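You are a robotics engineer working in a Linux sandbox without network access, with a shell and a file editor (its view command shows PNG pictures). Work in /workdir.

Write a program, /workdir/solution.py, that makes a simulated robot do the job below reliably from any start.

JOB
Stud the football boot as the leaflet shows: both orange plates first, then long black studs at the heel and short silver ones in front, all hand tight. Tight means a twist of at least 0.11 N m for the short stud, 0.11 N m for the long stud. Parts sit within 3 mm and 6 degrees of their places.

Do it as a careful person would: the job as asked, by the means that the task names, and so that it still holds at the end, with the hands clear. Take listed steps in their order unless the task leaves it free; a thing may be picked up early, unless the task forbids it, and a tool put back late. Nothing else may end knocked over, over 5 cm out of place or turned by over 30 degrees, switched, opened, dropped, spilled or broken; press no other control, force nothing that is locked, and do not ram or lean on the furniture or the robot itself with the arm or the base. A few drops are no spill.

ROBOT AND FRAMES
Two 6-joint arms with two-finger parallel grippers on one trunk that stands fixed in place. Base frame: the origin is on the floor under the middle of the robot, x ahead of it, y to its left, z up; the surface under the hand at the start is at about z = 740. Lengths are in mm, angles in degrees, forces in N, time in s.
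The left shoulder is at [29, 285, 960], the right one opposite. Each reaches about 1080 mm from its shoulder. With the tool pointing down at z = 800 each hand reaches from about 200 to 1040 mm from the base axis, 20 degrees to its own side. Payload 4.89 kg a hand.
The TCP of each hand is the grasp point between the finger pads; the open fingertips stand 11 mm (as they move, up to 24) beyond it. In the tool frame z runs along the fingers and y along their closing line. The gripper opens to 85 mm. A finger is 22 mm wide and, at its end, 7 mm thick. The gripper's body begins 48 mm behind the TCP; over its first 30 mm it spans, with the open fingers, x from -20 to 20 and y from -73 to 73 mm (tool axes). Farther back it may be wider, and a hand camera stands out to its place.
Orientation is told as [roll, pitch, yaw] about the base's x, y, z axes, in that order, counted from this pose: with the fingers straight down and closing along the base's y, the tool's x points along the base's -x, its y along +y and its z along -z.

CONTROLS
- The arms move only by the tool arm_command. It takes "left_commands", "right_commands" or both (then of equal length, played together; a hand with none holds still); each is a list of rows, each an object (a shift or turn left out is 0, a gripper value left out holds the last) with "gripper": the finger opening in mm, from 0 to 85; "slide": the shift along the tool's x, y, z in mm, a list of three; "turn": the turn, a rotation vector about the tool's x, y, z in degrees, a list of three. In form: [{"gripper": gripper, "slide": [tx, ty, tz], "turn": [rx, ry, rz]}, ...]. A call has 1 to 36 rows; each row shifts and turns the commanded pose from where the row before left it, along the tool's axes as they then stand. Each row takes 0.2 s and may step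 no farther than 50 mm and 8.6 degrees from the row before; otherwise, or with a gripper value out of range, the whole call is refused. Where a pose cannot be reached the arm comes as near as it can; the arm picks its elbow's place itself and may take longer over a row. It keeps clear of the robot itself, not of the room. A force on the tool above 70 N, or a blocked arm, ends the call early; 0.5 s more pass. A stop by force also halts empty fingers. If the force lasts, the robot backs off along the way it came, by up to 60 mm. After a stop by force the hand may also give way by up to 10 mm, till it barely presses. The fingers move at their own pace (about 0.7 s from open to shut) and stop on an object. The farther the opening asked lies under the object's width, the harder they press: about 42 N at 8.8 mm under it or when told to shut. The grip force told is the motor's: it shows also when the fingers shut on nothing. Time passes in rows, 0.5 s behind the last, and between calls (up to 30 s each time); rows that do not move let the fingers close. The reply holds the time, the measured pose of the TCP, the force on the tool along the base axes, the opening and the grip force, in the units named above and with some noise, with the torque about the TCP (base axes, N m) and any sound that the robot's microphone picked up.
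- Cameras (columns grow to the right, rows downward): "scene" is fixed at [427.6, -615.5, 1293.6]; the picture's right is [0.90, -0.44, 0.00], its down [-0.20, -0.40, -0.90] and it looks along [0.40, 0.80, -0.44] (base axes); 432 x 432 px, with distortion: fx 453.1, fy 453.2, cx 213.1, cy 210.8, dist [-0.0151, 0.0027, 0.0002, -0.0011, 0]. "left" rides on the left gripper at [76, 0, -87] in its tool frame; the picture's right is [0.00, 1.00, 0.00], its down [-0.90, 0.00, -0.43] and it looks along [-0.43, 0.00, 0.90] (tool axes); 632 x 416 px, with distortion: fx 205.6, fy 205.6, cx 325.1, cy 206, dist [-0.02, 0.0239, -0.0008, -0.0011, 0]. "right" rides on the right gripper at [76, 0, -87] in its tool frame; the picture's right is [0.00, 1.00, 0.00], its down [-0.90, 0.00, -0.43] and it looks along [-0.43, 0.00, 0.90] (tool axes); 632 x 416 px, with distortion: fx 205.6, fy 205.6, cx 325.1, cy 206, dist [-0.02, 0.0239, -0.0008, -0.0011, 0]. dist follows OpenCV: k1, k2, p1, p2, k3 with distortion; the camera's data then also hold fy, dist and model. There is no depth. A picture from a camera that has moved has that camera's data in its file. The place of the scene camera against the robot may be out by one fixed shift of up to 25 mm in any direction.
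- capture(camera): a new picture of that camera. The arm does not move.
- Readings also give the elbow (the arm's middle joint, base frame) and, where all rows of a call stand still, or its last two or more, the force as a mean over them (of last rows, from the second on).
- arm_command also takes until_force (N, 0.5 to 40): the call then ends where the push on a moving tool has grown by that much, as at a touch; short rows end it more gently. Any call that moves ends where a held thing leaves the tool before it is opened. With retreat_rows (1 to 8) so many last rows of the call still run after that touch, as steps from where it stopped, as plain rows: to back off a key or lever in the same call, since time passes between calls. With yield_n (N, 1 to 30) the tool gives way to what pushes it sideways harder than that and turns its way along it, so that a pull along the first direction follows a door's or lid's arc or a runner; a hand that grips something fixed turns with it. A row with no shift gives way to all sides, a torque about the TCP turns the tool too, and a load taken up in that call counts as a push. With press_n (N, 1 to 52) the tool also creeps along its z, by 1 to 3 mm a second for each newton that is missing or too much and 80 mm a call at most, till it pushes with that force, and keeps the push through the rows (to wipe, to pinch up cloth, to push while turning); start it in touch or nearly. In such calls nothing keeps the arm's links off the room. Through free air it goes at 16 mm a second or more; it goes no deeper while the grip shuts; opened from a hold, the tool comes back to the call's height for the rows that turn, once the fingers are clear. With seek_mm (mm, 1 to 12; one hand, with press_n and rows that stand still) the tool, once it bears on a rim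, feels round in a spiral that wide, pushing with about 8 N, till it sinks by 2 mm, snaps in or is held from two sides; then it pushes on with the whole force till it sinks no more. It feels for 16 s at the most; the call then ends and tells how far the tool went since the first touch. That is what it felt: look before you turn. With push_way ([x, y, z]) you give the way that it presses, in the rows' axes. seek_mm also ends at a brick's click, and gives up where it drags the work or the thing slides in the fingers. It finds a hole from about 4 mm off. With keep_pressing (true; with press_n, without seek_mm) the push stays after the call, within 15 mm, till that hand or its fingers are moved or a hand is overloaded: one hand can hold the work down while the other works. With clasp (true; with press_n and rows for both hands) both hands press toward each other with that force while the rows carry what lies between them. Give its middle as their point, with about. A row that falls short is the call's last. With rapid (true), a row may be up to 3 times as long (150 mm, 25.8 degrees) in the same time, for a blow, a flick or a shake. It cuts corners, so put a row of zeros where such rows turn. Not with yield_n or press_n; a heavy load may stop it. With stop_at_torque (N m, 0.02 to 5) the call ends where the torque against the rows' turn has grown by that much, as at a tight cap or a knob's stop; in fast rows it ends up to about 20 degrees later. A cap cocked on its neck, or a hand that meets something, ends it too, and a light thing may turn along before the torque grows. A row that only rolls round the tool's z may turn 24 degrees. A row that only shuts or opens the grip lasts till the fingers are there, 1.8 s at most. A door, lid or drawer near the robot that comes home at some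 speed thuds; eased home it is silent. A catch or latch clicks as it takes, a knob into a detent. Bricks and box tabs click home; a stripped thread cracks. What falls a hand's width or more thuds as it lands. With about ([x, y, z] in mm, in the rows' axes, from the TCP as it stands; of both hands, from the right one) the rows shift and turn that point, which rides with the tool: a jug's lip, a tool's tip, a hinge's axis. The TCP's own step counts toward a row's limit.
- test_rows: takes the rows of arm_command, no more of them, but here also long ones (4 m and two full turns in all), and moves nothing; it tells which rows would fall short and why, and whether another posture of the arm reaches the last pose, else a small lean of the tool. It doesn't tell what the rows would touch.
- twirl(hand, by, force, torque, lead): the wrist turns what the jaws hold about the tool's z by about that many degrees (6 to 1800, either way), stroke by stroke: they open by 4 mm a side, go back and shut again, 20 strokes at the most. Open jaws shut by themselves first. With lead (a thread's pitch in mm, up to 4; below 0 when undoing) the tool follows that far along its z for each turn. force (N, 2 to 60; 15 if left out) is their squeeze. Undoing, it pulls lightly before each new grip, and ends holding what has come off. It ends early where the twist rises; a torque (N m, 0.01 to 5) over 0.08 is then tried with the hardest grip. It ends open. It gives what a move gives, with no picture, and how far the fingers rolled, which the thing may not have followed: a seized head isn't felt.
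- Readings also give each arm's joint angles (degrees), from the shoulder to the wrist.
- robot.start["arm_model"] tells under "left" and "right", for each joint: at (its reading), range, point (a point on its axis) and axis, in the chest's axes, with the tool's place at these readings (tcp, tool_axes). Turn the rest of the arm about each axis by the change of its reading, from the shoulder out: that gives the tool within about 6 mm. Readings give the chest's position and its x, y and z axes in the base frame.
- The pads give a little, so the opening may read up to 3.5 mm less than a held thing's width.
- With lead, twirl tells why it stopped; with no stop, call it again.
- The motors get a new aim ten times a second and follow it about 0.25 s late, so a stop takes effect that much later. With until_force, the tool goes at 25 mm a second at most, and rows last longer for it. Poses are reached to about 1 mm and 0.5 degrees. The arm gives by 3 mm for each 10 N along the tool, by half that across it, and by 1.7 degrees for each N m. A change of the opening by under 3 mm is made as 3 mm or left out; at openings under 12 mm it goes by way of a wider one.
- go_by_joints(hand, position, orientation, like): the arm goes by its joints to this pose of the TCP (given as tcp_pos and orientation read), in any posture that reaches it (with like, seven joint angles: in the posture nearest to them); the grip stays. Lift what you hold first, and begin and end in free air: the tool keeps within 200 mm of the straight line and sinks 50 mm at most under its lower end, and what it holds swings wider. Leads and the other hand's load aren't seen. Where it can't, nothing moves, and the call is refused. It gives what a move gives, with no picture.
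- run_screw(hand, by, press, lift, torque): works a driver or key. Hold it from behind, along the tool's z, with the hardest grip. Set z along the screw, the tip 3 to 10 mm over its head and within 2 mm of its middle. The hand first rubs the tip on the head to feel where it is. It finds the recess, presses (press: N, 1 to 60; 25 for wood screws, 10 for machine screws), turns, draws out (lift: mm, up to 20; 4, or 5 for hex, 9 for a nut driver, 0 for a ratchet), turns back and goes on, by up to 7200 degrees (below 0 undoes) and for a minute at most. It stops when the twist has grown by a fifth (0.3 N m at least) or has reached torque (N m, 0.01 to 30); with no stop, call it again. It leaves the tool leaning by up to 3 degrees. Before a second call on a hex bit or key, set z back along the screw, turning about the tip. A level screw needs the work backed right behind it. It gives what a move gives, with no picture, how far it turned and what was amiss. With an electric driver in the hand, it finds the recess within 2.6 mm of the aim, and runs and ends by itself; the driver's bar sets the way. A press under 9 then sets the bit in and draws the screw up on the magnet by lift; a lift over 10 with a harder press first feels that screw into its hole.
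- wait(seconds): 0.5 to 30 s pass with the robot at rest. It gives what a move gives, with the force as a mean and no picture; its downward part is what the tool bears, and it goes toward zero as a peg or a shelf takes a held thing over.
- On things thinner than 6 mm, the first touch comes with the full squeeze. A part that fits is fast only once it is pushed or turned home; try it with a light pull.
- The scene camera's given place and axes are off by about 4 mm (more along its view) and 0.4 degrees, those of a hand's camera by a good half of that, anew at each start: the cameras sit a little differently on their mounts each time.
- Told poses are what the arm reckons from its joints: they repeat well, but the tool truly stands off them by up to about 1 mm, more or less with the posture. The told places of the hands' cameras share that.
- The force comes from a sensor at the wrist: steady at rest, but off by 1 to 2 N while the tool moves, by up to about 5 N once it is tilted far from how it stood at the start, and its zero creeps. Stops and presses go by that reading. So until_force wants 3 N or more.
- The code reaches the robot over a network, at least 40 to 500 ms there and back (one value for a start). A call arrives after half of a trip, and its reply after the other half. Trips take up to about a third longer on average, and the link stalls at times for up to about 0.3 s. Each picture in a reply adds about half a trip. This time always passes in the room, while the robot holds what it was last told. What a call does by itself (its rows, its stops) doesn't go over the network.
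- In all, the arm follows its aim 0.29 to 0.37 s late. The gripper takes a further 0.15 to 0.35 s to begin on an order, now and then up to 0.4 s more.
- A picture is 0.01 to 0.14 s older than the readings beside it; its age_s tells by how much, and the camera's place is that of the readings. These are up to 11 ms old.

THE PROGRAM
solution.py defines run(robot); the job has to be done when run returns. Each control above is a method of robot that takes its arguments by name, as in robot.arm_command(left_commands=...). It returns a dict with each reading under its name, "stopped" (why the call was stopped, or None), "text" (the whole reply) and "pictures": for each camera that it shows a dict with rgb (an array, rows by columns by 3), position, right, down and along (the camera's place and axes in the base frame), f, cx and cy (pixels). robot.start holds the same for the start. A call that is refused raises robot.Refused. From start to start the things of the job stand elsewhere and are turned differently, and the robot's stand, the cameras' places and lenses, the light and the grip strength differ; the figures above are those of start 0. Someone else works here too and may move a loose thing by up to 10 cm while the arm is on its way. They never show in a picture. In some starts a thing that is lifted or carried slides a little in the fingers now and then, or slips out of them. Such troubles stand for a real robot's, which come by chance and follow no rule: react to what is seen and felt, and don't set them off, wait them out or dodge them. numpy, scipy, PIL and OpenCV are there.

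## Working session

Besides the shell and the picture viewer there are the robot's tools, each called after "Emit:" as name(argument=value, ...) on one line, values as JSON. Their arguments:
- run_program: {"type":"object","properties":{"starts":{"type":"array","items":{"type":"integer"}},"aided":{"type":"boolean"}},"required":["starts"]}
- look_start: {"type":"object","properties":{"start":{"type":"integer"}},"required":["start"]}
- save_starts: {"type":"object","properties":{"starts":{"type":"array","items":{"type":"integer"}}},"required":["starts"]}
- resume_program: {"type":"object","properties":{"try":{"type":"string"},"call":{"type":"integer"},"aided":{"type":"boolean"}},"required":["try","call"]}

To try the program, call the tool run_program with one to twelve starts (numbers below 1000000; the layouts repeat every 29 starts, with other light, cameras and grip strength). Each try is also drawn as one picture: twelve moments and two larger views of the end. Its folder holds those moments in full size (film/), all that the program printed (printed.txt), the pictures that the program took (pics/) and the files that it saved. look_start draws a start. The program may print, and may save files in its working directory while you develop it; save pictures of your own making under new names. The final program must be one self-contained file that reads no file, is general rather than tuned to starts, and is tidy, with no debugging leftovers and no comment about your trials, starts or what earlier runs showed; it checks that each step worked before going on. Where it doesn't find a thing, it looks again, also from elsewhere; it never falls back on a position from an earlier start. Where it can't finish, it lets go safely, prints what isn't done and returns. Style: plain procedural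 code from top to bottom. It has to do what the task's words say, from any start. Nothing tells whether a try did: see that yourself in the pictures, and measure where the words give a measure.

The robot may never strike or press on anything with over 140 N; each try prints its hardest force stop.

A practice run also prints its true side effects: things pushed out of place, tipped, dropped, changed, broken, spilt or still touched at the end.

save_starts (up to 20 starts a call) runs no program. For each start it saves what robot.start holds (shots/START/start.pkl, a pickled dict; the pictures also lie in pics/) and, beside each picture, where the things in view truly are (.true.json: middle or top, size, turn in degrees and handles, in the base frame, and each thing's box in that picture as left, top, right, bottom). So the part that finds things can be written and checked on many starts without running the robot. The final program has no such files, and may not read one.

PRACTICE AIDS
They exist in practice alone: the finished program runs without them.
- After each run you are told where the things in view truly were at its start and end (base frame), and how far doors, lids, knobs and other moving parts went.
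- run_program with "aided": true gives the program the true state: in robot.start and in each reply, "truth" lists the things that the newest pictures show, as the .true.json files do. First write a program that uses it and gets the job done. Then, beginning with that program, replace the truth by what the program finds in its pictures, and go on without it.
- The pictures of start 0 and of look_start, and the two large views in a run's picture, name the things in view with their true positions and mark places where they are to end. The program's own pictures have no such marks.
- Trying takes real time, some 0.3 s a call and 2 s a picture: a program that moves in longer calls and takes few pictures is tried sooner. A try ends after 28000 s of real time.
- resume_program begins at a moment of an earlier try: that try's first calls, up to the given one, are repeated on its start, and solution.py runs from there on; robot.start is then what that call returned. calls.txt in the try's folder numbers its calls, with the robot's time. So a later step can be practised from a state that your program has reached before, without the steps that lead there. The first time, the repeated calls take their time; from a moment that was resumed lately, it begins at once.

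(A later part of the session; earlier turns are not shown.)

View /workdir/v/scene1.png

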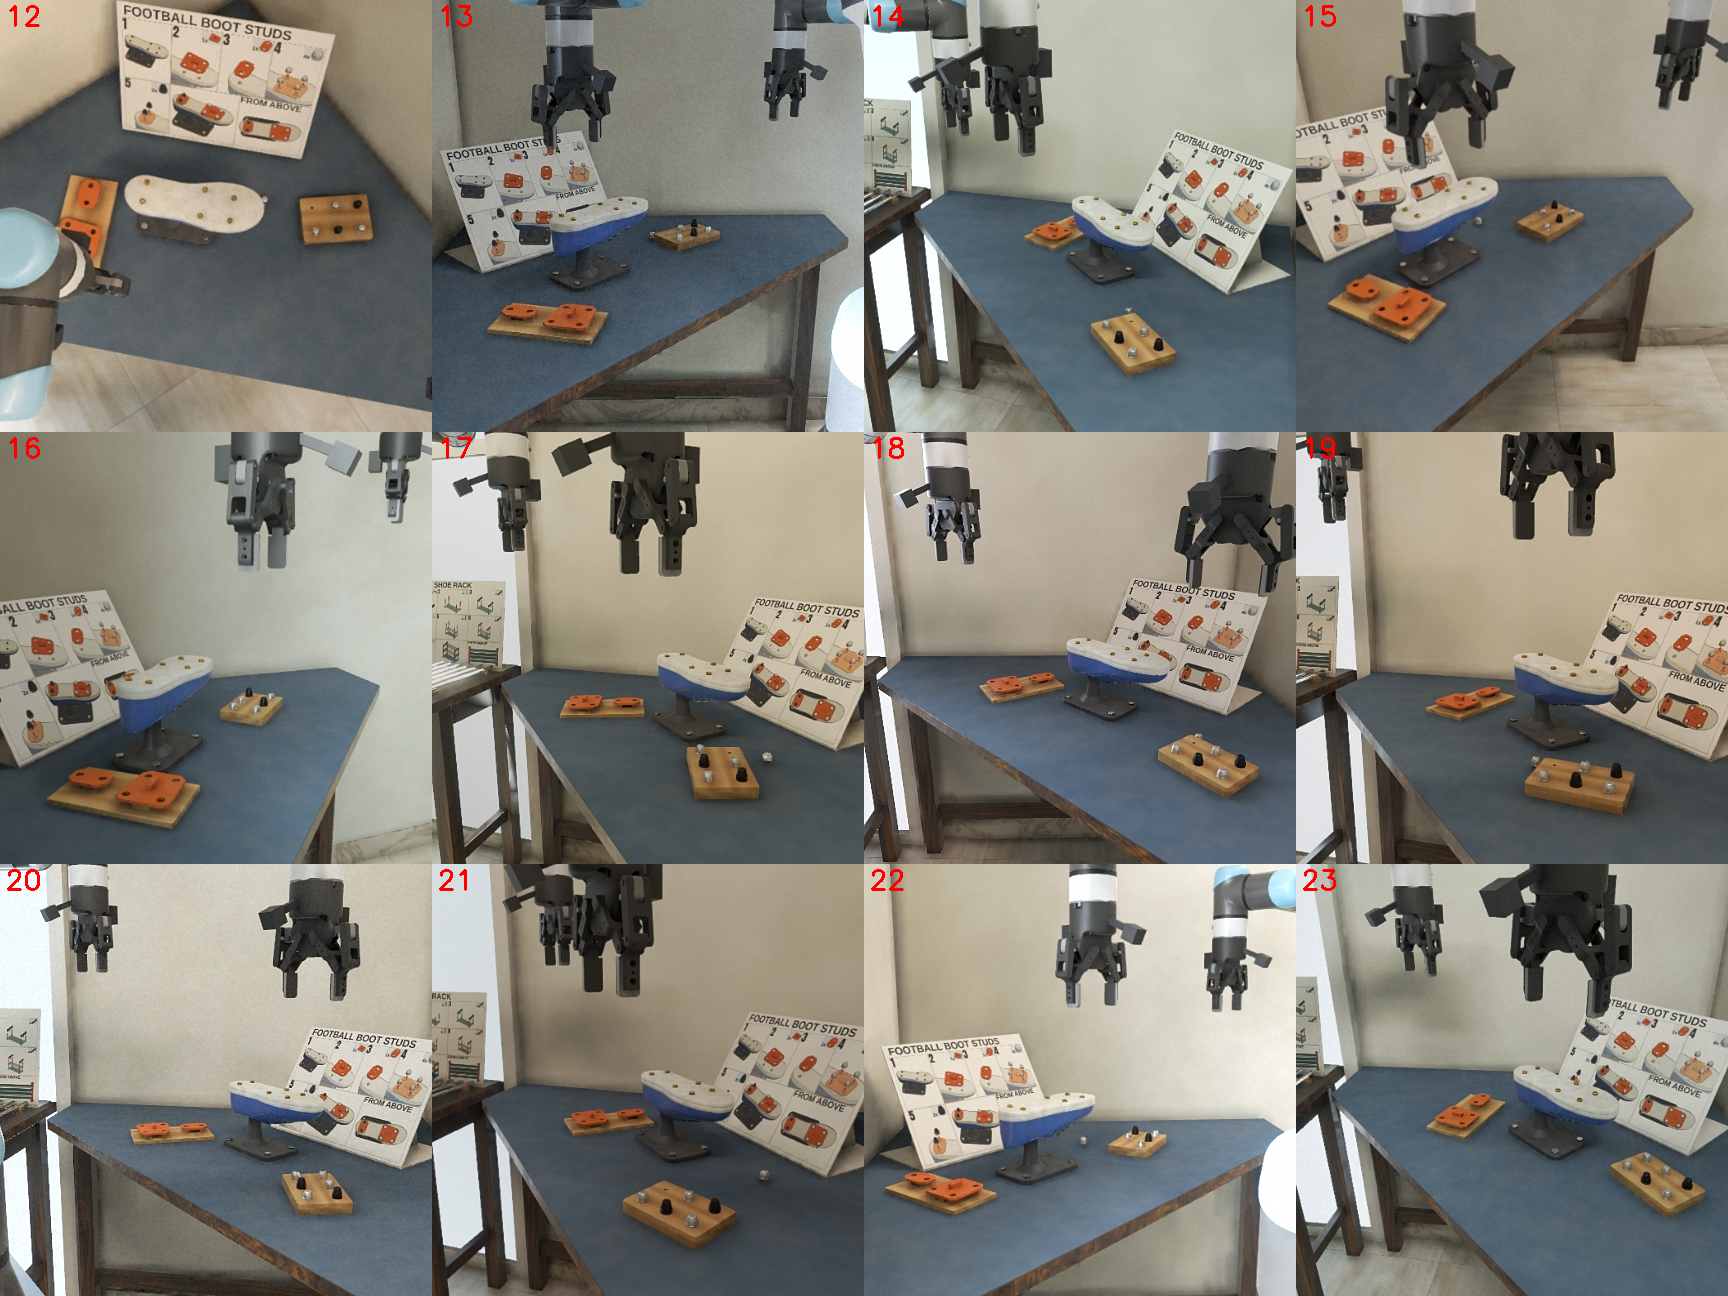

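```bash
cd /workdir; cat > dev/geo.py <<'E'
import numpy as np, cv2, json, pickle
def load(png):
    c=json.load(open(png[:-4]+'.json')); c['rgb']=cv2.imread(png)[:,:,::-1].copy()
    for k in ('position','right','down','along','dist'): c[k]=np.array(c[k],float)
    return c
def K(c): return np.array([[c['f'],0,c['cx']],[0,c['fy'],c['cy']],[0,0,1.]])
def Rc(c): return np.array([c['right'],c['down'],c['along']],float)
def rays(c,uv):
    n=cv2.undistortPoints(np.array(uv,float).reshape(-1,1,2),K(c),np.array(c['dist'],float)).reshape(-1,2)
    d=np.c_[n,np.ones(len(n))]@Rc(c)
    return d/np.linalg.norm(d,axis=1,keepdims=True)
def onz(c,uv,z):
    d=rays(c,uv); p=np.array(c['position'],float)
    return p+d*((z-p[2])/d[:,2])[:,None]
def proj(c,P):
    q=(np.array(P,float).reshape(-1,3)-c['position'])@Rc(c).T
    return cv2.projectPoints(q,np.zeros(3),np.zeros(3),K(c),np.array(c['dist'],float))[0].reshape(-1,2)
def tri(obs):
    A=np.zeros((3,3));b=np.zeros(3)
    for c,uv in obs:
        d=rays(c,[uv])[0];M=np.eye(3)-np.outer(d,d);A+=M;b+=M@c['position']
    return np.linalg.solve(A,b)
def zoom(img,box,s,grid=10):
    x0,y0,x1,y1=box
    o=cv2.resize(img[y0:y1,x0:x1],None,fx=s,fy=s,interpolation=cv2.INTER_CUBIC)
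    if grid:
        for x in range((x0//grid+1)*grid,x1,grid):
            X=int((x-x0+.5)*s); cv2.line(o,(X,0),(X,6),(255,255,0),1); 
            if x%(2*grid)==0: cv2.putText(o,str(x),(X-10,18),0,.35,(255,255,0),1)
        for y in range((y0//grid+1)*grid,y1,grid):
            Y=int((y-y0+.5)*s); cv2.line(o,(0,Y),(6,Y),(255,255,0),1)
            if y%(2*grid)==0: cv2.putText(o,str(y),(8,Y+4),0,.35,(255,255,0),1)
    return o
def save(p,img): cv2.imwrite(p,img[:,:,::-1])
E
cat > dev/a.py <<'E'
from geo import *
s=pickle.load(open('shots/0/start.pkl','rb'))['pictures']
a=zoom(s['scene']['rgb'],(130,110,432,340),4)
b=zoom(s['left']['rgb'],(170,190,472,340),4)
save('v/a.png',np.vstack([a,b]))
E
python3 dev/a.py
```

```text
(no output)
```

View /workdir/v/a.png

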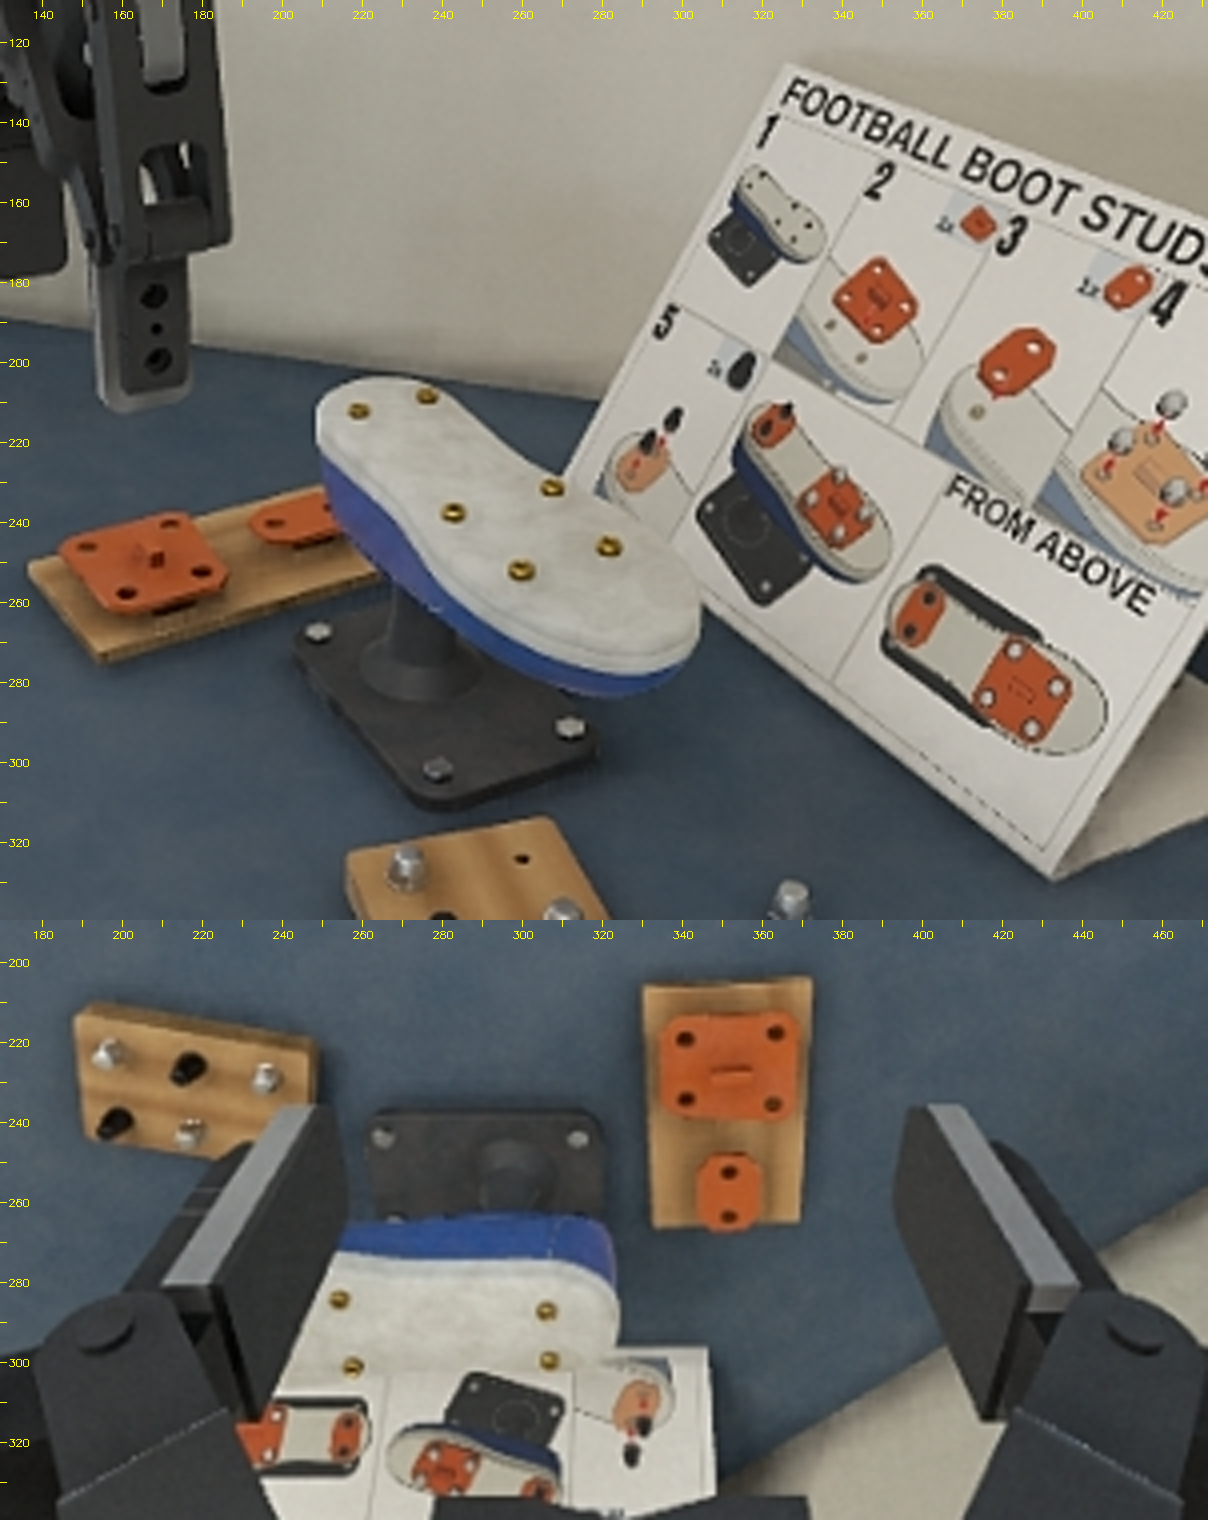

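```bash
cd /workdir; cat > dev/a.py <<'E'
from geo import *
s=pickle.load(open('shots/0/start.pkl','rb'))['pictures']
for a,b in [((219,212),(306,287)),((236.3,208.5),(306.7,299.5)),((243,237.5),(254,284)),((267.5,231.3),(257.5,301))]:
    print(tri([(s['scene'],a),(s['left'],b)]))
print(onz(s['scene'],[(259.5,252),(281.5,246)],895))
print(onz(s['scene'],[(392,329)],740), onz(s['left'],[(346,296)],740))
p=onz(s['left'],[(346,296)],740)[0]
for z in (950,1000,1050): print(onz(s['scene'],[(326,125)],z))
E
python3 dev/a.py
```

```text
[814.96001115 128.91030843 883.78425784]
[855.34091518 128.80961909 883.34830532]
[806.13145693  13.8599099  884.04027484]
[859.43748356  14.12691898 884.37241762]
[[786.6511964  -66.31088941 895.        ]
 [830.89916006 -66.30953785 895.        ]]
[[1001.50676065 -187.45242346  740.        ]] [[1022.44452815  240.8377583   740.        ]]
[[1259.283883    353.36412877  950.        ]]
[[1138.25887092  212.37691562 1000.        ]]
[[1017.23385884   71.38970247 1050.        ]]
```

```bash
cd /workdir; cat > dev/lib0.py <<'E'
import numpy as np, cv2, pickle
from scipy.spatial.transform import Rotation as Rot
DOWN=np.diag([-1.,1.,-1.])
S={}
def rmat(rpy): return Rot.from_euler('xyz',rpy,degrees=True).as_matrix()@DOWN
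def note(r):
    S['r']=r; return r
def pose(h):
    r=S['r']; return np.array(r[h+'_tcp_pos'],float), rmat(r[h+'_orientation'])
def rows_to(p,R,p1,R1,step=40,turn=8,grip=None):
    rv=Rot.from_matrix(R.T@R1).as_rotvec(degrees=True)
    n=int(max(1,np.ceil(np.linalg.norm(p1-p)/step),np.ceil(np.linalg.norm(rv)/turn)))
    out=[];dR=Rot.from_rotvec(rv/n,degrees=True).as_matrix()
    for i in range(n):
        row={'slide':(R.T@(p1-p)/n).tolist(),'turn':(rv/n).tolist()}
        if grip is not None: row['gripper']=grip
        out.append(row);R=R@dR
    return out
def go(robot,h,p1,rpy,step=40,grip=None,**kw):
    p,R=pose(h); R1=rmat(rpy) if np.ndim(rpy)==1 else rpy
    rows=rows_to(p,R,np.array(p1,float),R1,step,grip=grip)
    for i in range(0,len(rows),36):
        r=note(robot.arm_command(**{h+'_commands':rows[i:i+36]},**kw))
    show(h,'go %s'%np.round(p1,1))
    return r
def show(h,tag=''):
    r=S['r']; print(tag,'| t',r['t'],h,r[h+'_tcp_pos'],r[h+'_orientation'],'F',r[h+'_ft_force'],'T',r[h+'_ft_torque'],'gap',r[h+'_finger_gap'],r[h+'_grasp_force'],'stop',r['stopped'],list(r.get('pictures',{})))
def snap(robot,c):
    r=robot.capture(camera=c); return r
E
cat > dev/e1.py <<'E'
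def run(robot):
    note(robot.start)
    r=go(robot,'right',[760,-115,900],[0,0,0]); print(r['text'])
    r=snap(robot,'right'); print(r['text'], r.keys())
    go(robot,'right',[780,-115,820],[0,0,0]); snap(robot,'right')
    go(robot,'right',[900,-141,800],[0,0,0]); snap(robot,'right')
    go(robot,'right',[860,-141,800],[0,-30,0]); snap(robot,'right')
    go(robot,'right',[860,-141,980],[0,0,0]); 
    go(robot,'right',[900,0,1000],[0,-30,0]); snap(robot,'right')
    go(robot,'right',[850,30,1000],[0,0,0]); snap(robot,'right')
    go(robot,'right',[850,-20,930],[0,0,0]); snap(robot,'right')
    go(robot,'right',[850,128,930],[0,0,0]); snap(robot,'right')
    go(robot,'right',[850,30,1000],[0,0,0]); 
    go(robot,'right',[600,-300,1050],[0,0,0]); 
    go(robot,'left',[790,247,900],[0,0,0]); snap(robot,'left')
    go(robot,'left',[760,247,820],[0,0,0]); snap(robot,'left')
    go(robot,'left',[860,247,820],[0,0,0]); snap(robot,'left')
    go(robot,'left',[690,300,820],[0,0,0]); 
    go(robot,'left',[690,300,800],[0,-45,0]); snap(robot,'left')
E
cat dev/lib0.py dev/e1.py > solution.py
```

```text
(no output)
```

Emit:
run_program(starts=[0], aided=true)

```text
start 0: the program ran to its end; ended at 33 s after 28 calls; force stops 8, the hardest at 110 N; side effects: none; picture: runs/004_start0/film.png
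truly, at the start (base frame, mm): forefoot plate middle [739.0, 244.0, 768.0], turned -87.0 degrees; heel plate middle [842.0, 251.0, 762.0], turned -87.0 degrees; short stud middle [746.0, -61.0, 765.0], turned -101.0 degrees; short stud middle [727.0, -159.0, 765.0], turned -101.0 degrees; short stud middle [897.0, -141.0, 750.0], turned 120.0 degrees; short stud middle [789.0, -120.0, 765.0], turned -101.0 degrees; long stud middle [736.0, -110.0, 768.0], turned -101.0 degrees; long stud middle [779.0, -169.0, 768.0], turned -101.0 degrees; stud holder middle [763.0, -115.0, 750.0], turned -101.0 degrees
truly, at the end (base frame, mm): forefoot plate middle [739.0, 244.0, 768.0], turned -87.0 degrees; heel plate middle [842.0, 251.0, 762.0], turned -87.0 degrees; short stud middle [746.0, -61.0, 765.0], turned -101.0 degrees; short stud middle [727.0, -159.0, 765.0], turned -101.0 degrees; short stud middle [897.0, -141.0, 750.0], turned 120.0 degrees; short stud middle [789.0, -120.0, 765.0], turned -101.0 degrees; long stud middle [736.0, -110.0, 768.0], turned -101.0 degrees; long stud middle [779.0, -169.0, 768.0], turned -101.0 degrees; plate rest middle [784.0, 248.0, 750.0], turned -87.0 degrees; stud holder middle [763.0, -115.0, 750.0], turned -101.0 degrees
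p stopped in row 3 (right hand): the force on the tool passed its limit at 74 N (the readings are from after the stop); the commanded pose is now the measured one []
go [ 900    0 1000] | t 11.5 right [808.2, -114.1, 825.6] [-3.8, -16.6, 12.7] F [-3.1, -0.2, -0.3] T [0.12, -0.24, 0.16] gap 85.1 1.0 stop stopped in row 3 (right hand): the force on the tool passed its limit at 81 N (the readings are from after the stop); the commanded pose is now the measured one []
go [ 850   30 1000] | t 13.3 right [803.5, -108.1, 829.7] [-3.9, -13.9, 13.7] F [-6.6, -1.7, 0.3] T [0.19, -0.3, 0.35] gap 81.2 0.9 stop stopped in row 3 (right hand): the force on the tool passed its limit at 73 N (the readings are from after the stop); the commanded pose is now the measured one []
go [850 -20 930] | t 15.0 right [800.1, -104.9, 831.6] [-3.0, -11.4, 13.3] F [-6.3, -2.9, 0.1] T [0.09, -0.26, 0.28] gap 76.0 0.0 stop stopped in row 3 (right hand): the force on the tool passed its limit at 79 N (the readings are from after the stop); the commanded pose is now the measured one []
go [850 128 930] | t 16.8 right [797.4, -98.9, 833.3] [-1.8, -11.2, 13.3] F [-3.5, -3.1, 0.1] T [0.19, -0.08, 0.2] gap 73.3 0.0 stop stopped in row 3 (right hand): the force on the tool passed its limit at 110 N (the readings are from after the stop); the commanded pose is now the measured one []
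go [ 850   30 1000] | t 18.6 right [793.3, -95.1, 836.7] [-2.2, -8.4, 12.8] F [-7.8, -2.4, 1.0] T [0.14, -0.38, 0.3] gap 69.1 0.1 stop stopped in row 3 (right hand): the force on the tool passed its limit at 79 N (the readings are from after the stop); the commanded pose is now the measured one []
go [ 600 -300 1050] | t 21.3 right [601.2, -296.3, 1052.3] [-0.4, 0.6, -0.6] F [0.8, -0.4, 0.6] T [0.07, 0.13, 0.0] gap 65.5 0.1 stop None []
go [790 247 900] | t 24.1 left [790.1, 247.1, 900.7] [-0.1, 0.0, -0.1] F [-0.1, -0.9, 0.3] T [0.12, -0.01, 0.0] gap 85.1 0.0 stop None []
go [760 247 820] | t 26.1 left [760.1, 247.6, 819.5] [-0.1, -0.2, -0.1] F [0.1, -0.6, -0.1] T [0.1, 0.01, 0.0] gap 85.1 0.0 stop None []
go [860 247 820] | t 28.1 left [860.1, 247.0, 819.8] [0.0, 0.3, 0.4] F [-0.2, -1.0, -0.2] T [0.13, -0.03, -0.01] gap 85.1 0.1 stop None []
go [690 300 820] | t 30.6 left [690.5, 300.7, 819.7] [-0.1, -0.1, -0.1] F [0.1, -0.7, -0.3] T [0.11, 0.0, 0.0] gap 85.1 0.0 stop None []
go [690 300 800] | t 32.7 left [689.6, 300.0, 799.7] [0.6, -44.9, -0.4] F [-1.4, -1.5, -0.3] T [0.08, -0.16, 0.15] gap 85.1 0.0 stop None []
```

```bash
cd /workdir; ls runs/004_start0 runs/004_start0/*/; head -70 runs/004_start0/printed.txt | cut -c1-330; cat runs/004_start0/calls.txt | cut -c1-200 | head -20
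```

```text
runs/004_start0:
calls.txt
film
film.png
pics
printed.txt
solution.py

runs/004_start0/film/:
00_0s.png
01_6s.png
02_6s.png
03_11s.png
04_11s.png
05_17s.png
06_17s.png
07_24s.png
08_24s.png
09_31s.png
10_31s.png
11_33s.png

runs/004_start0/pics/:
000_left.json
000_left.png
000_right.json
000_right.png
000_scene.json
000_scene.png
002_right.json
002_right.png
004_right.json
004_right.png
007_right.json
007_right.png
009_right.json
009_right.png
013_right.json
013_right.png
015_right.json
015_right.png
017_right.json
017_right.png
020_right.json
020_right.png
025_left.json
025_left.png
027_left.json
027_left.png
029_left.json
029_left.png
033_left.json
033_left.png
go [ 760 -115  900] | t 2.4 right [760.7, -114.5, 899.7] [-0.1, 0.2, 0.0] F [-0.1, -0.3, 0.8] T [0.03, -0.01, 0.0] gap 85.1 0.0 stop None []
t: 2.4
left_tcp_pos: [533.0, 174.1, 1136.6]
left_orientation: [-0.1, -0.2, -0.1]
left_ft_force: [-0.1, -0.1, 0.0]
left_ft_torque: [0.02, -0.01, 0.0]
left_finger_gap: 85.1
left_grasp_force: 0.2
left_joint angles: [12.9, 3.2, 0.0, 87.7, 91.0, 90.0, 12.8]
left_elbow: [82.1, 408.1, 1384.0]
right_tcp_pos: [760.7, -114.5, 899.7]
right_orientation: [-0.1, 0.2, 0.0]
right_ft_force: [-0.1, -0.3, 0.8]
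right_ft_torque: [0.03, -0.01, 0.0]
right_finger_gap: 85.1
right_grasp_force: 0.0
right_joint angles: [13.5, 42.1, 0.0, 67.9, 109.8, 90.0, 13.5]
right_elbow: [334.9, -346.9, 1276.1]
right joints allow a turn about the tool's z of: [160.0, -180.0]
chest position: [-0.0, 0.0, 960.3]
chest axes: [[1.0, 0.0001, 0.0001], [-0.0001, 1.0, -0.0001], [-0.0001, 0.0001, 1.0]]
taken dict_keys(['stopped', 'text', 'taken', 'truth', 'pictures'])
go [ 780 -115  820] | t 4.5 right [779.9, -115.2, 820.1] [0.0, 0.0, 0.0] F [0.3, -0.5, 0.6] T [0.06, 0.04, -0.01] gap 85.1 0.1 stop None []
go [ 900 -141  800] | t 6.2 right [790.2, -114.7, 816.4] [0.9, -2.8, 6.0] F [-6.4, -1.2, -0.2] T [0.06, -0.4, 0.34] gap 85.1 0.1 stop stopped in row 3 (right hand): the force on the tool passed its limit at 79 N (the readings are from after the stop); the commanded pose is now the measured one []
go [ 860 -141  800] | t 8.3 right [810.0, -118.8, 811.0] [-0.3, -18.5, 8.7] F [-0.4, -0.3, -0.6] T [0.08, -0.05, 0.02] gap 85.1 0.1 stop stopped in row 4 (right hand): the force on the tool passed its limit at 73 N (the readings are from after the stop); the commanded pose is now the measured one []
go [ 860 -141  980] | t 10.1 right [806.6, -121.2, 820.9] [-4.0, -14.4, 10.8] F [0.0, -1.1, -0.1] T [0.18, 0.0, 0.05] gap 85.1 0.0 stop stopped in row 3 (right hand): the force on the tool passed its limit at 74 N (the readings are from after the stop); the commanded pose is now the measured one []
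go [ 900    0 1000] | t 11.5 right [808.2, -114.1, 825.6] [-3.8, -16.6, 12.7] F [-3.1, -0.2, -0.3] T [0.12, -0.24, 0.16] gap 85.1 1.0 stop stopped in row 3 (right hand): the force on the tool passed its limit at 81 N (the readings are from after the stop); the commanded pose is now the measured one []
go [ 850   30 1000] | t 13.3 right [803.5, -108.1, 829.7] [-3.9, -13.9, 13.7] F [-6.6, -1.7, 0.3] T [0.19, -0.3, 0.35] gap 81.2 0.9 stop stopped in row 3 (right hand): the force on the tool passed its limit at 73 N (the readings are from after the stop); the commanded pose is now the measured one []
go [850 -20 930] | t 15.0 right [800.1, -104.9, 831.6] [-3.0, -11.4, 13.3] F [-6.3, -2.9, 0.1] T [0.09, -0.26, 0.28] gap 76.0 0.0 stop stopped in row 3 (right hand): the force on the tool passed its limit at 79 N (the readings are from after the stop); the commanded pose is now the measured one []
go [850 128 930] | t 16.8 right [797.4, -98.9, 833.3] [-1.8, -11.2, 13.3] F [-3.5, -3.1, 0.1] T [0.19, -0.08, 0.2] gap 73.3 0.0 stop stopped in row 3 (right hand): the force on the tool passed its limit at 110 N (the readings are from after the stop); the commanded pose is now the measured one []
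go [ 850   30 1000] | t 18.6 right [793.3, -95.1, 836.7] [-2.2, -8.4, 12.8] F [-7.8, -2.4, 1.0] T [0.14, -0.38, 0.3] gap 69.1 0.1 stop stopped in row 3 (right hand): the force on the tool passed its limit at 79 N (the readings are from after the stop); the commanded pose is now the measured one []
go [ 600 -300 1050] | t 21.3 right [601.2, -296.3, 1052.3] [-0.4, 0.6, -0.6] F [0.8, -0.4, 0.6] T [0.07, 0.13, 0.0] gap 65.5 0.1 stop None []
go [790 247 900] | t 24.1 left [790.1, 247.1, 900.7] [-0.1, 0.0, -0.1] F [-0.1, -0.9, 0.3] T [0.12, -0.01, 0.0] gap 85.1 0.0 stop None []
go [760 247 820] | t 26.1 left [760.1, 247.6, 819.5] [-0.1, -0.2, -0.1] F [0.1, -0.6, -0.1] T [0.1, 0.01, 0.0] gap 85.1 0.0 stop None []
go [860 247 820] | t 28.1 left [860.1, 247.0, 819.8] [0.0, 0.3, 0.4] F [-0.2, -1.0, -0.2] T [0.13, -0.03, -0.01] gap 85.1 0.1 stop None []
go [690 300 820] | t 30.6 left [690.5, 300.7, 819.7] [-0.1, -0.1, -0.1] F [0.1, -0.7, -0.3] T [0.11, 0.0, 0.0] gap 85.1 0.0 stop None []
go [690 300 800] | t 32.7 left [689.6, 300.0, 799.7] [0.6, -44.9, -0.4] F [-1.4, -1.5, -0.3] T [0.08, -0.16, 0.15] gap 85.1 0.0 stop None []
1 2.4 s arm_command
2 2.7 s capture
3 4.5 s arm_command
4 4.8 s capture
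5 6.2 s arm_command
6 6.6 s capture
7 8.3 s arm_command
8 8.6 s capture
9 10.1 s arm_command
10 11.5 s arm_command
11 11.8 s capture
12 13.3 s arm_command
13 13.6 s capture
14 15.0 s arm_command
15 15.4 s capture
16 16.8 s arm_command
17 17.1 s capture
18 18.6 s arm_command
19 21.3 s arm_command
20 24.1 s arm_command
```

View /workdir/runs/004_start0/film.png

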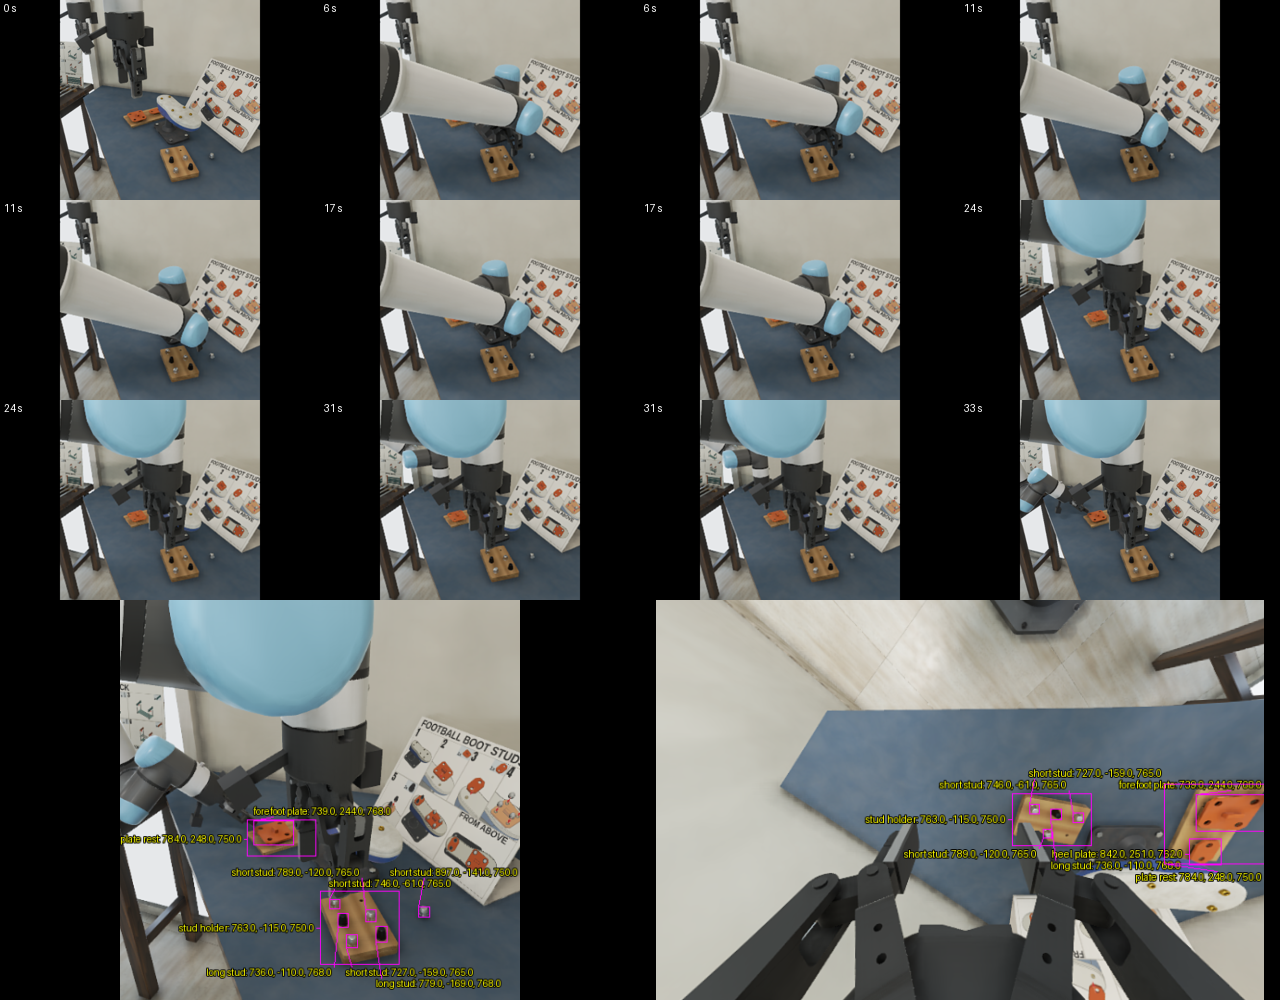

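```bash
cd /workdir; cat > dev/m.py <<'E'
import sys,cv2,numpy as np
# usage: m.py out scale cols files...
out,sc,cols=sys.argv[1],float(sys.argv[2]),int(sys.argv[3])
ims=[]
for f in sys.argv[4:]:
    box=None
    if ':' in f: f,b=f.split(':'); box=list(map(int,b.split(',')))
    im=cv2.imread(f)
    if box: im=im[box[1]:box[3],box[0]:box[2]]
    im=cv2.resize(im,None,fx=sc,fy=sc,interpolation=cv2.INTER_CUBIC if sc>=1 else cv2.INTER_AREA)
    cv2.putText(im,f.split('/')[-1][:-4],(3,14),0,.45,(0,255,255),1); ims.append(im)
H=max(i.shape[0] for i in ims);W=max(i.shape[1] for i in ims)
ims=[cv2.copyMakeBorder(i,0,H-i.shape[0],0,W-i.shape[1],0) for i in ims]
while len(ims)%cols: ims.append(np.zeros_like(ims[0]))
cv2.imwrite(out,np.vstack([np.hstack(ims[j:j+cols]) for j in range(0,len(ims),cols)]))
E
P=runs/004_start0/pics; python3 dev/m.py v/a.png 1.3 2 $P/002_right.png $P/004_right.png $P/025_left.png $P/027_left.png $P/029_left.png $P/033_left.png
```

```text
(no output)
```

View /workdir/v/a.png

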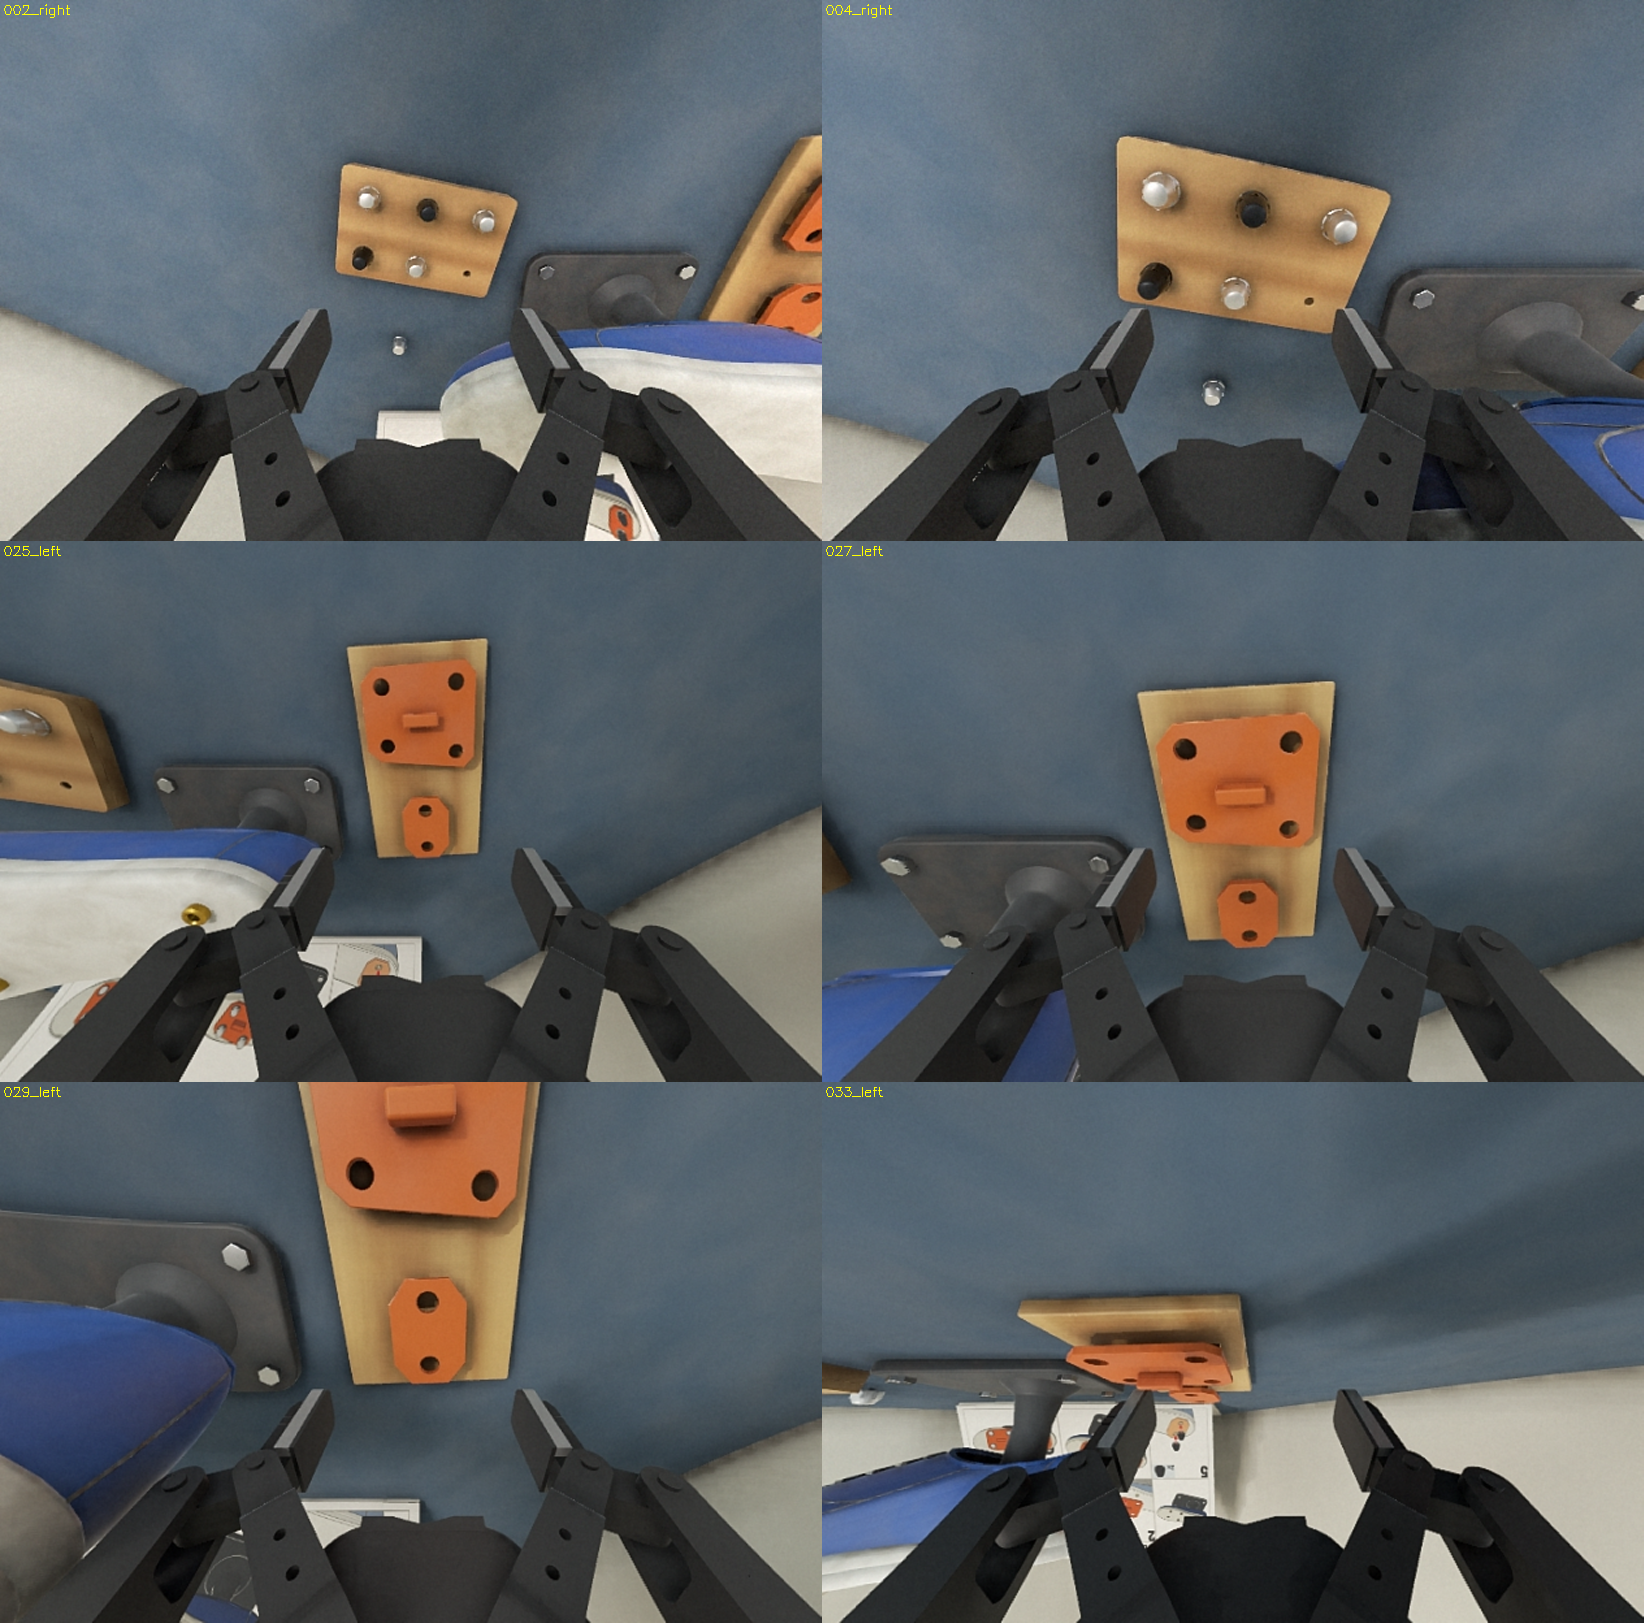

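```bash
cd /workdir; cat > dev/e1.py <<'E'
def run(robot):
    note(robot.start)
    go(robot,'left',[533,350,1136],[0,0,0])
    go(robot,'right',[850,30,1050],[0,0,0]); snap(robot,'right')
    go(robot,'right',[900,0,1000],[0,-35,0]); snap(robot,'right')
    go(robot,'right',[880,30,960],[0,0,0]); snap(robot,'right')
    go(robot,'right',[870,-20,920],[0,0,0]); snap(robot,'right')
    go(robot,'right',[835,-20,920],[0,0,0]); snap(robot,'right')
    go(robot,'right',[835,128,920],[0,0,0]); snap(robot,'right')
    go(robot,'right',[870,128,920],[0,0,0]); snap(robot,'right')
    go(robot,'right',[835,30,960],[0,0,90]); snap(robot,'right')
    go(robot,'right',[835,30,960],[0,0,-90]); snap(robot,'right')
    go(robot,'right',[835,30,960],[0,0,0]); 
    go(robot,'right',[727,-159,960],[0,0,0],grip=40); 
    go(robot,'right',[727,-159,810],[0,0,0]); snap(robot,'right')
    go(robot,'right',[727,-159,786],[0,0,0],step=10,until_force=5); snap(robot,'right')
    note(robot.arm_command(right_commands=[{'gripper':0}])); show('right','shut'); snap(robot,'right')
    go(robot,'right',[727,-159,830],[0,0,0],step=10); snap(robot,'right')
    go(robot,'right',[600,-50,1000],[0,0,0]); snap(robot,'right')
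    go(robot,'left',[600,200,1000],[0,0,0]);
    print(robot.test_rows(left_commands=rows_to(*pose('left'),np.array([600,100,1000.]),rmat([0,-65,-90]),step=4000,turn=400))['text'])
    go(robot,'left',[600,200,1000],[0,-65,-90]); snap(robot,'left')
    go(robot,'left',[600,50,990],[0,-65,-90]); snap(robot,'left')
    go(robot,'right',[600,-50,1000],[0,0,-90]); snap(robot,'left')
    go(robot,'left',[600,200,1050],[0,-65,-90]); snap(robot,'left')
E
cat dev/lib0.py dev/e1.py > solution.py
```

```text
(no output)
```

Emit:
run_program(starts=[0], aided=true)

```text
start 0: the program ran to its end; ended at 58 s after 41 calls; force stops 0; side effects: fb stud1 is still touched; picture: runs/005_start0/film.png
truly, at the start (base frame, mm): forefoot plate middle [739.0, 244.0, 768.0], turned -87.0 degrees; heel plate middle [842.0, 251.0, 762.0], turned -87.0 degrees; short stud middle [746.0, -61.0, 765.0], turned -101.0 degrees; short stud middle [727.0, -159.0, 765.0], turned -101.0 degrees; short stud middle [897.0, -141.0, 750.0], turned 120.0 degrees; short stud middle [789.0, -120.0, 765.0], turned -101.0 degrees; long stud middle [736.0, -110.0, 768.0], turned -101.0 degrees; long stud middle [779.0, -169.0, 768.0], turned -101.0 degrees; stud holder middle [763.0, -115.0, 750.0], turned -101.0 degrees
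truly, at the end (base frame, mm): forefoot plate middle [739.0, 244.0, 768.0], turned -87.0 degrees; heel plate middle [842.0, 251.0, 762.0], turned -87.0 degrees; short stud middle [746.0, -61.0, 765.0], turned -101.0 degrees; short stud middle [600.0, -50.0, 981.0], turned 169.0 degrees; short stud middle [897.0, -141.0, 750.0], turned 120.0 degrees; short stud middle [789.0, -120.0, 765.0], turned -101.0 degrees; long stud middle [736.0, -110.0, 768.0], turned -101.0 degrees; long stud middle [779.0, -169.0, 768.0], turned -101.0 degrees; stud holder middle [763.0, -115.0, 750.0], turned -101.0 degrees; plate rest middle [784.0, 248.0, 750.0], turned -87.0 degrees
[0.1, -0.1, -0.1] F [-0.1, -0.6, 0.1] T [0.09, -0.02, 0.01] gap 85.1 0.1 stop None []
go [835 -20 920] | t 13.3 right [836.3, -19.6, 920.0] [-0.4, 0.2, 0.4] F [0.3, -0.5, 0.2] T [0.07, 0.05, 0.0] gap 85.1 0.1 stop None []
go [835 128 920] | t 15.4 right [834.9, 41.1, 920.7] [0.1, -0.1, -0.1] F [-0.1, -1.1, -0.4] T [0.15, 0.0, 0.0] gap 85.1 0.0 stop None []
go [870 128 920] | t 17.0 right [834.5, 43.3, 920.4] [0.1, -0.2, -0.1] F [-0.6, -0.7, -0.1] T [0.11, -0.08, 0.0] gap 85.1 0.0 stop None []
go [835  30 960] | t 20.5 right [833.4, 32.1, 949.7] [0.0, -0.7, 67.8] F [-0.1, -0.5, 0.9] T [0.07, -0.01, -0.01] gap 85.1 0.0 stop None []
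go [835  30 960] | t 25.3 right [832.1, 29.9, 956.1] [0.4, -0.5, -58.6] F [-0.1, 0.4, 0.5] T [-0.05, 0.0, 0.0] gap 85.1 0.0 stop None []
go [835  30 960] | t 28.1 right [832.8, 28.2, 959.0] [0.5, -0.5, -10.9] F [-0.3, -0.5, -0.3] T [0.07, -0.04, 0.0] gap 85.1 0.1 stop None []
go [ 727 -159  960] | t 30.4 right [725.7, -159.4, 960.1] [-0.1, 0.1, -0.1] F [-0.5, -0.5, 0.4] T [0.07, -0.06, -0.01] gap 40.3 0.0 stop None []
go [ 727 -159  810] | t 32.1 right [728.0, -158.2, 810.2] [-0.1, 0.0, -0.1] F [0.3, -0.1, 0.4] T [0.01, 0.04, 0.01] gap 40.3 0.2 stop None []
go [ 727 -159  786] | t 34.5 right [727.0, -159.4, 785.7] [-0.1, -0.1, -0.1] F [0.0, 0.0, 0.1] T [-0.02, 0.01, 0.0] gap 40.3 0.1 stop None []
shut | t 36.8 right [727.0, -159.4, 785.8] [-0.1, -0.1, -0.1] F [-0.3, 0.3, 0.1] T [-0.05, -0.03, 0.01] gap 18.0 42.2 stop None []
go [ 727 -159  830] | t 39.2 right [727.3, -159.6, 830.1] [0.2, 0.3, 0.4] F [0.0, 0.5, -0.4] T [-0.08, 0.02, -0.01] gap 18.0 41.8 stop None []
go [ 600  -50 1000] | t 41.8 right [599.3, -48.5, 999.4] [0.0, -0.1, -0.1] F [0.4, -0.4, -1.0] T [0.07, 0.06, 0.0] gap 18.0 42.0 stop None []
go [ 600  200 1000] | t 44.5 left [599.3, 199.4, 999.9] [0.1, 0.0, -0.1] F [1.0, -0.5, -0.7] T [0.06, 0.16, 0.02] gap 85.1 0.0 stop None []
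every row is in reach
go [ 600  200 1000] | t 48.5 left [600.9, 200.7, 999.4] [0.1, -65.1, -89.6] F [-0.7, -2.1, 0.5] T [0.19, -0.01, 0.07] gap 85.1 0.1 stop None []
go [600  50 990] | t 50.7 left [598.5, 50.1, 989.8] [-0.2, -64.9, -90.0] F [-1.2, -1.4, 1.1] T [0.22, -0.03, 0.13] gap 85.1 0.1 stop None []
go [ 600  -50 1000] | t 54.5 right [600.4, -50.2, 1001.0] [-0.1, -0.2, -90.0] F [-0.3, -0.3, 0.9] T [0.04, -0.03, -0.01] gap 18.0 42.0 stop None []
go [ 600  200 1050] | t 57.0 left [600.8, 199.7, 1050.1] [0.2, -65.1, -90.1] F [-1.5, -2.5, 1.0] T [0.28, -0.07, 0.16] gap 85.1 0.0 stop None []
```

```bash
cd /workdir; head -6 runs/005_start0/printed.txt | cut -c1-200; P=runs/005_start0/pics; ls $P/*.png | tr '\n' ' '; F=($(ls $P/*.png | tail -n +4)); python3 dev/m.py v/a.png 1 3 ${F[@]:0:9};  python3 dev/m.py v/b.png 1 3 ${F[@]:9:9}
```

```text
go [ 533  350 1136] | t 1.8 left [533.0, 350.4, 1135.9] [-0.2, -0.2, -0.1] F [0.3, -1.0, 0.1] T [0.15, 0.03, 0.01] gap 85.1 0.1 stop None []
go [ 850   30 1050] | t 4.8 right [806.1, -6.0, 1061.4] [0.1, -0.2, 0.0] F [-0.9, -0.1, 0.6] T [0.01, -0.12, -0.01] gap 85.1 0.0 stop None []
go [ 900    0 1000] | t 7.3 right [899.9, -0.4, 1001.0] [0.3, -34.8, -0.2] F [-2.2, -0.2, -0.1] T [0.06, -0.28, 0.06] gap 85.1 0.0 stop None []
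go [880  30 960] | t 9.6 right [885.7, 19.5, 971.3] [0.0, -11.9, -0.1] F [-1.2, 0.1, 1.0] T [0.01, -0.11, 0.02] gap 85.1 0.0 stop None []
go [870 -20 920] | t 11.6 right [868.1, -20.8, 920.4] [0.1, -0.1, -0.1] F [-0.1, -0.6, 0.1] T [0.09, -0.02, 0.01] gap 85.1 0.1 stop None []
go [835 -20 920] | t 13.3 right [836.3, -19.6, 920.0] [-0.4, 0.2, 0.4] F [0.3, -0.5, 0.2] T [0.07, 0.05, 0.0] gap 85.1 0.1 stop None []
runs/005_start0/pics/000_left.png runs/005_start0/pics/000_right.png runs/005_start0/pics/000_scene.png runs/005_start0/pics/003_right.png runs/005_start0/pics/006_right.png runs/005_start0/pics/008_right.png runs/005_start0/pics/011_right.png runs/005_start0/pics/013_right.png runs/005_start0/pics/015_right.png runs/005_start0/pics/018_right.png runs/005_start0/pics/020_right.png runs/005_start0/pics/023_right.png runs/005_start0/pics/028_right.png runs/005_start0/pics/030_right.png runs/005_start0/pics/033_right.png runs/005_start0/pics/035_right.png runs/005_start0/pics/038_right.png runs/005_start0/pics/043_left.png runs/005_start0/pics/045_left.png runs/005_start0/pics/048_left.png runs/005_start0/pics/050_left.png 
```

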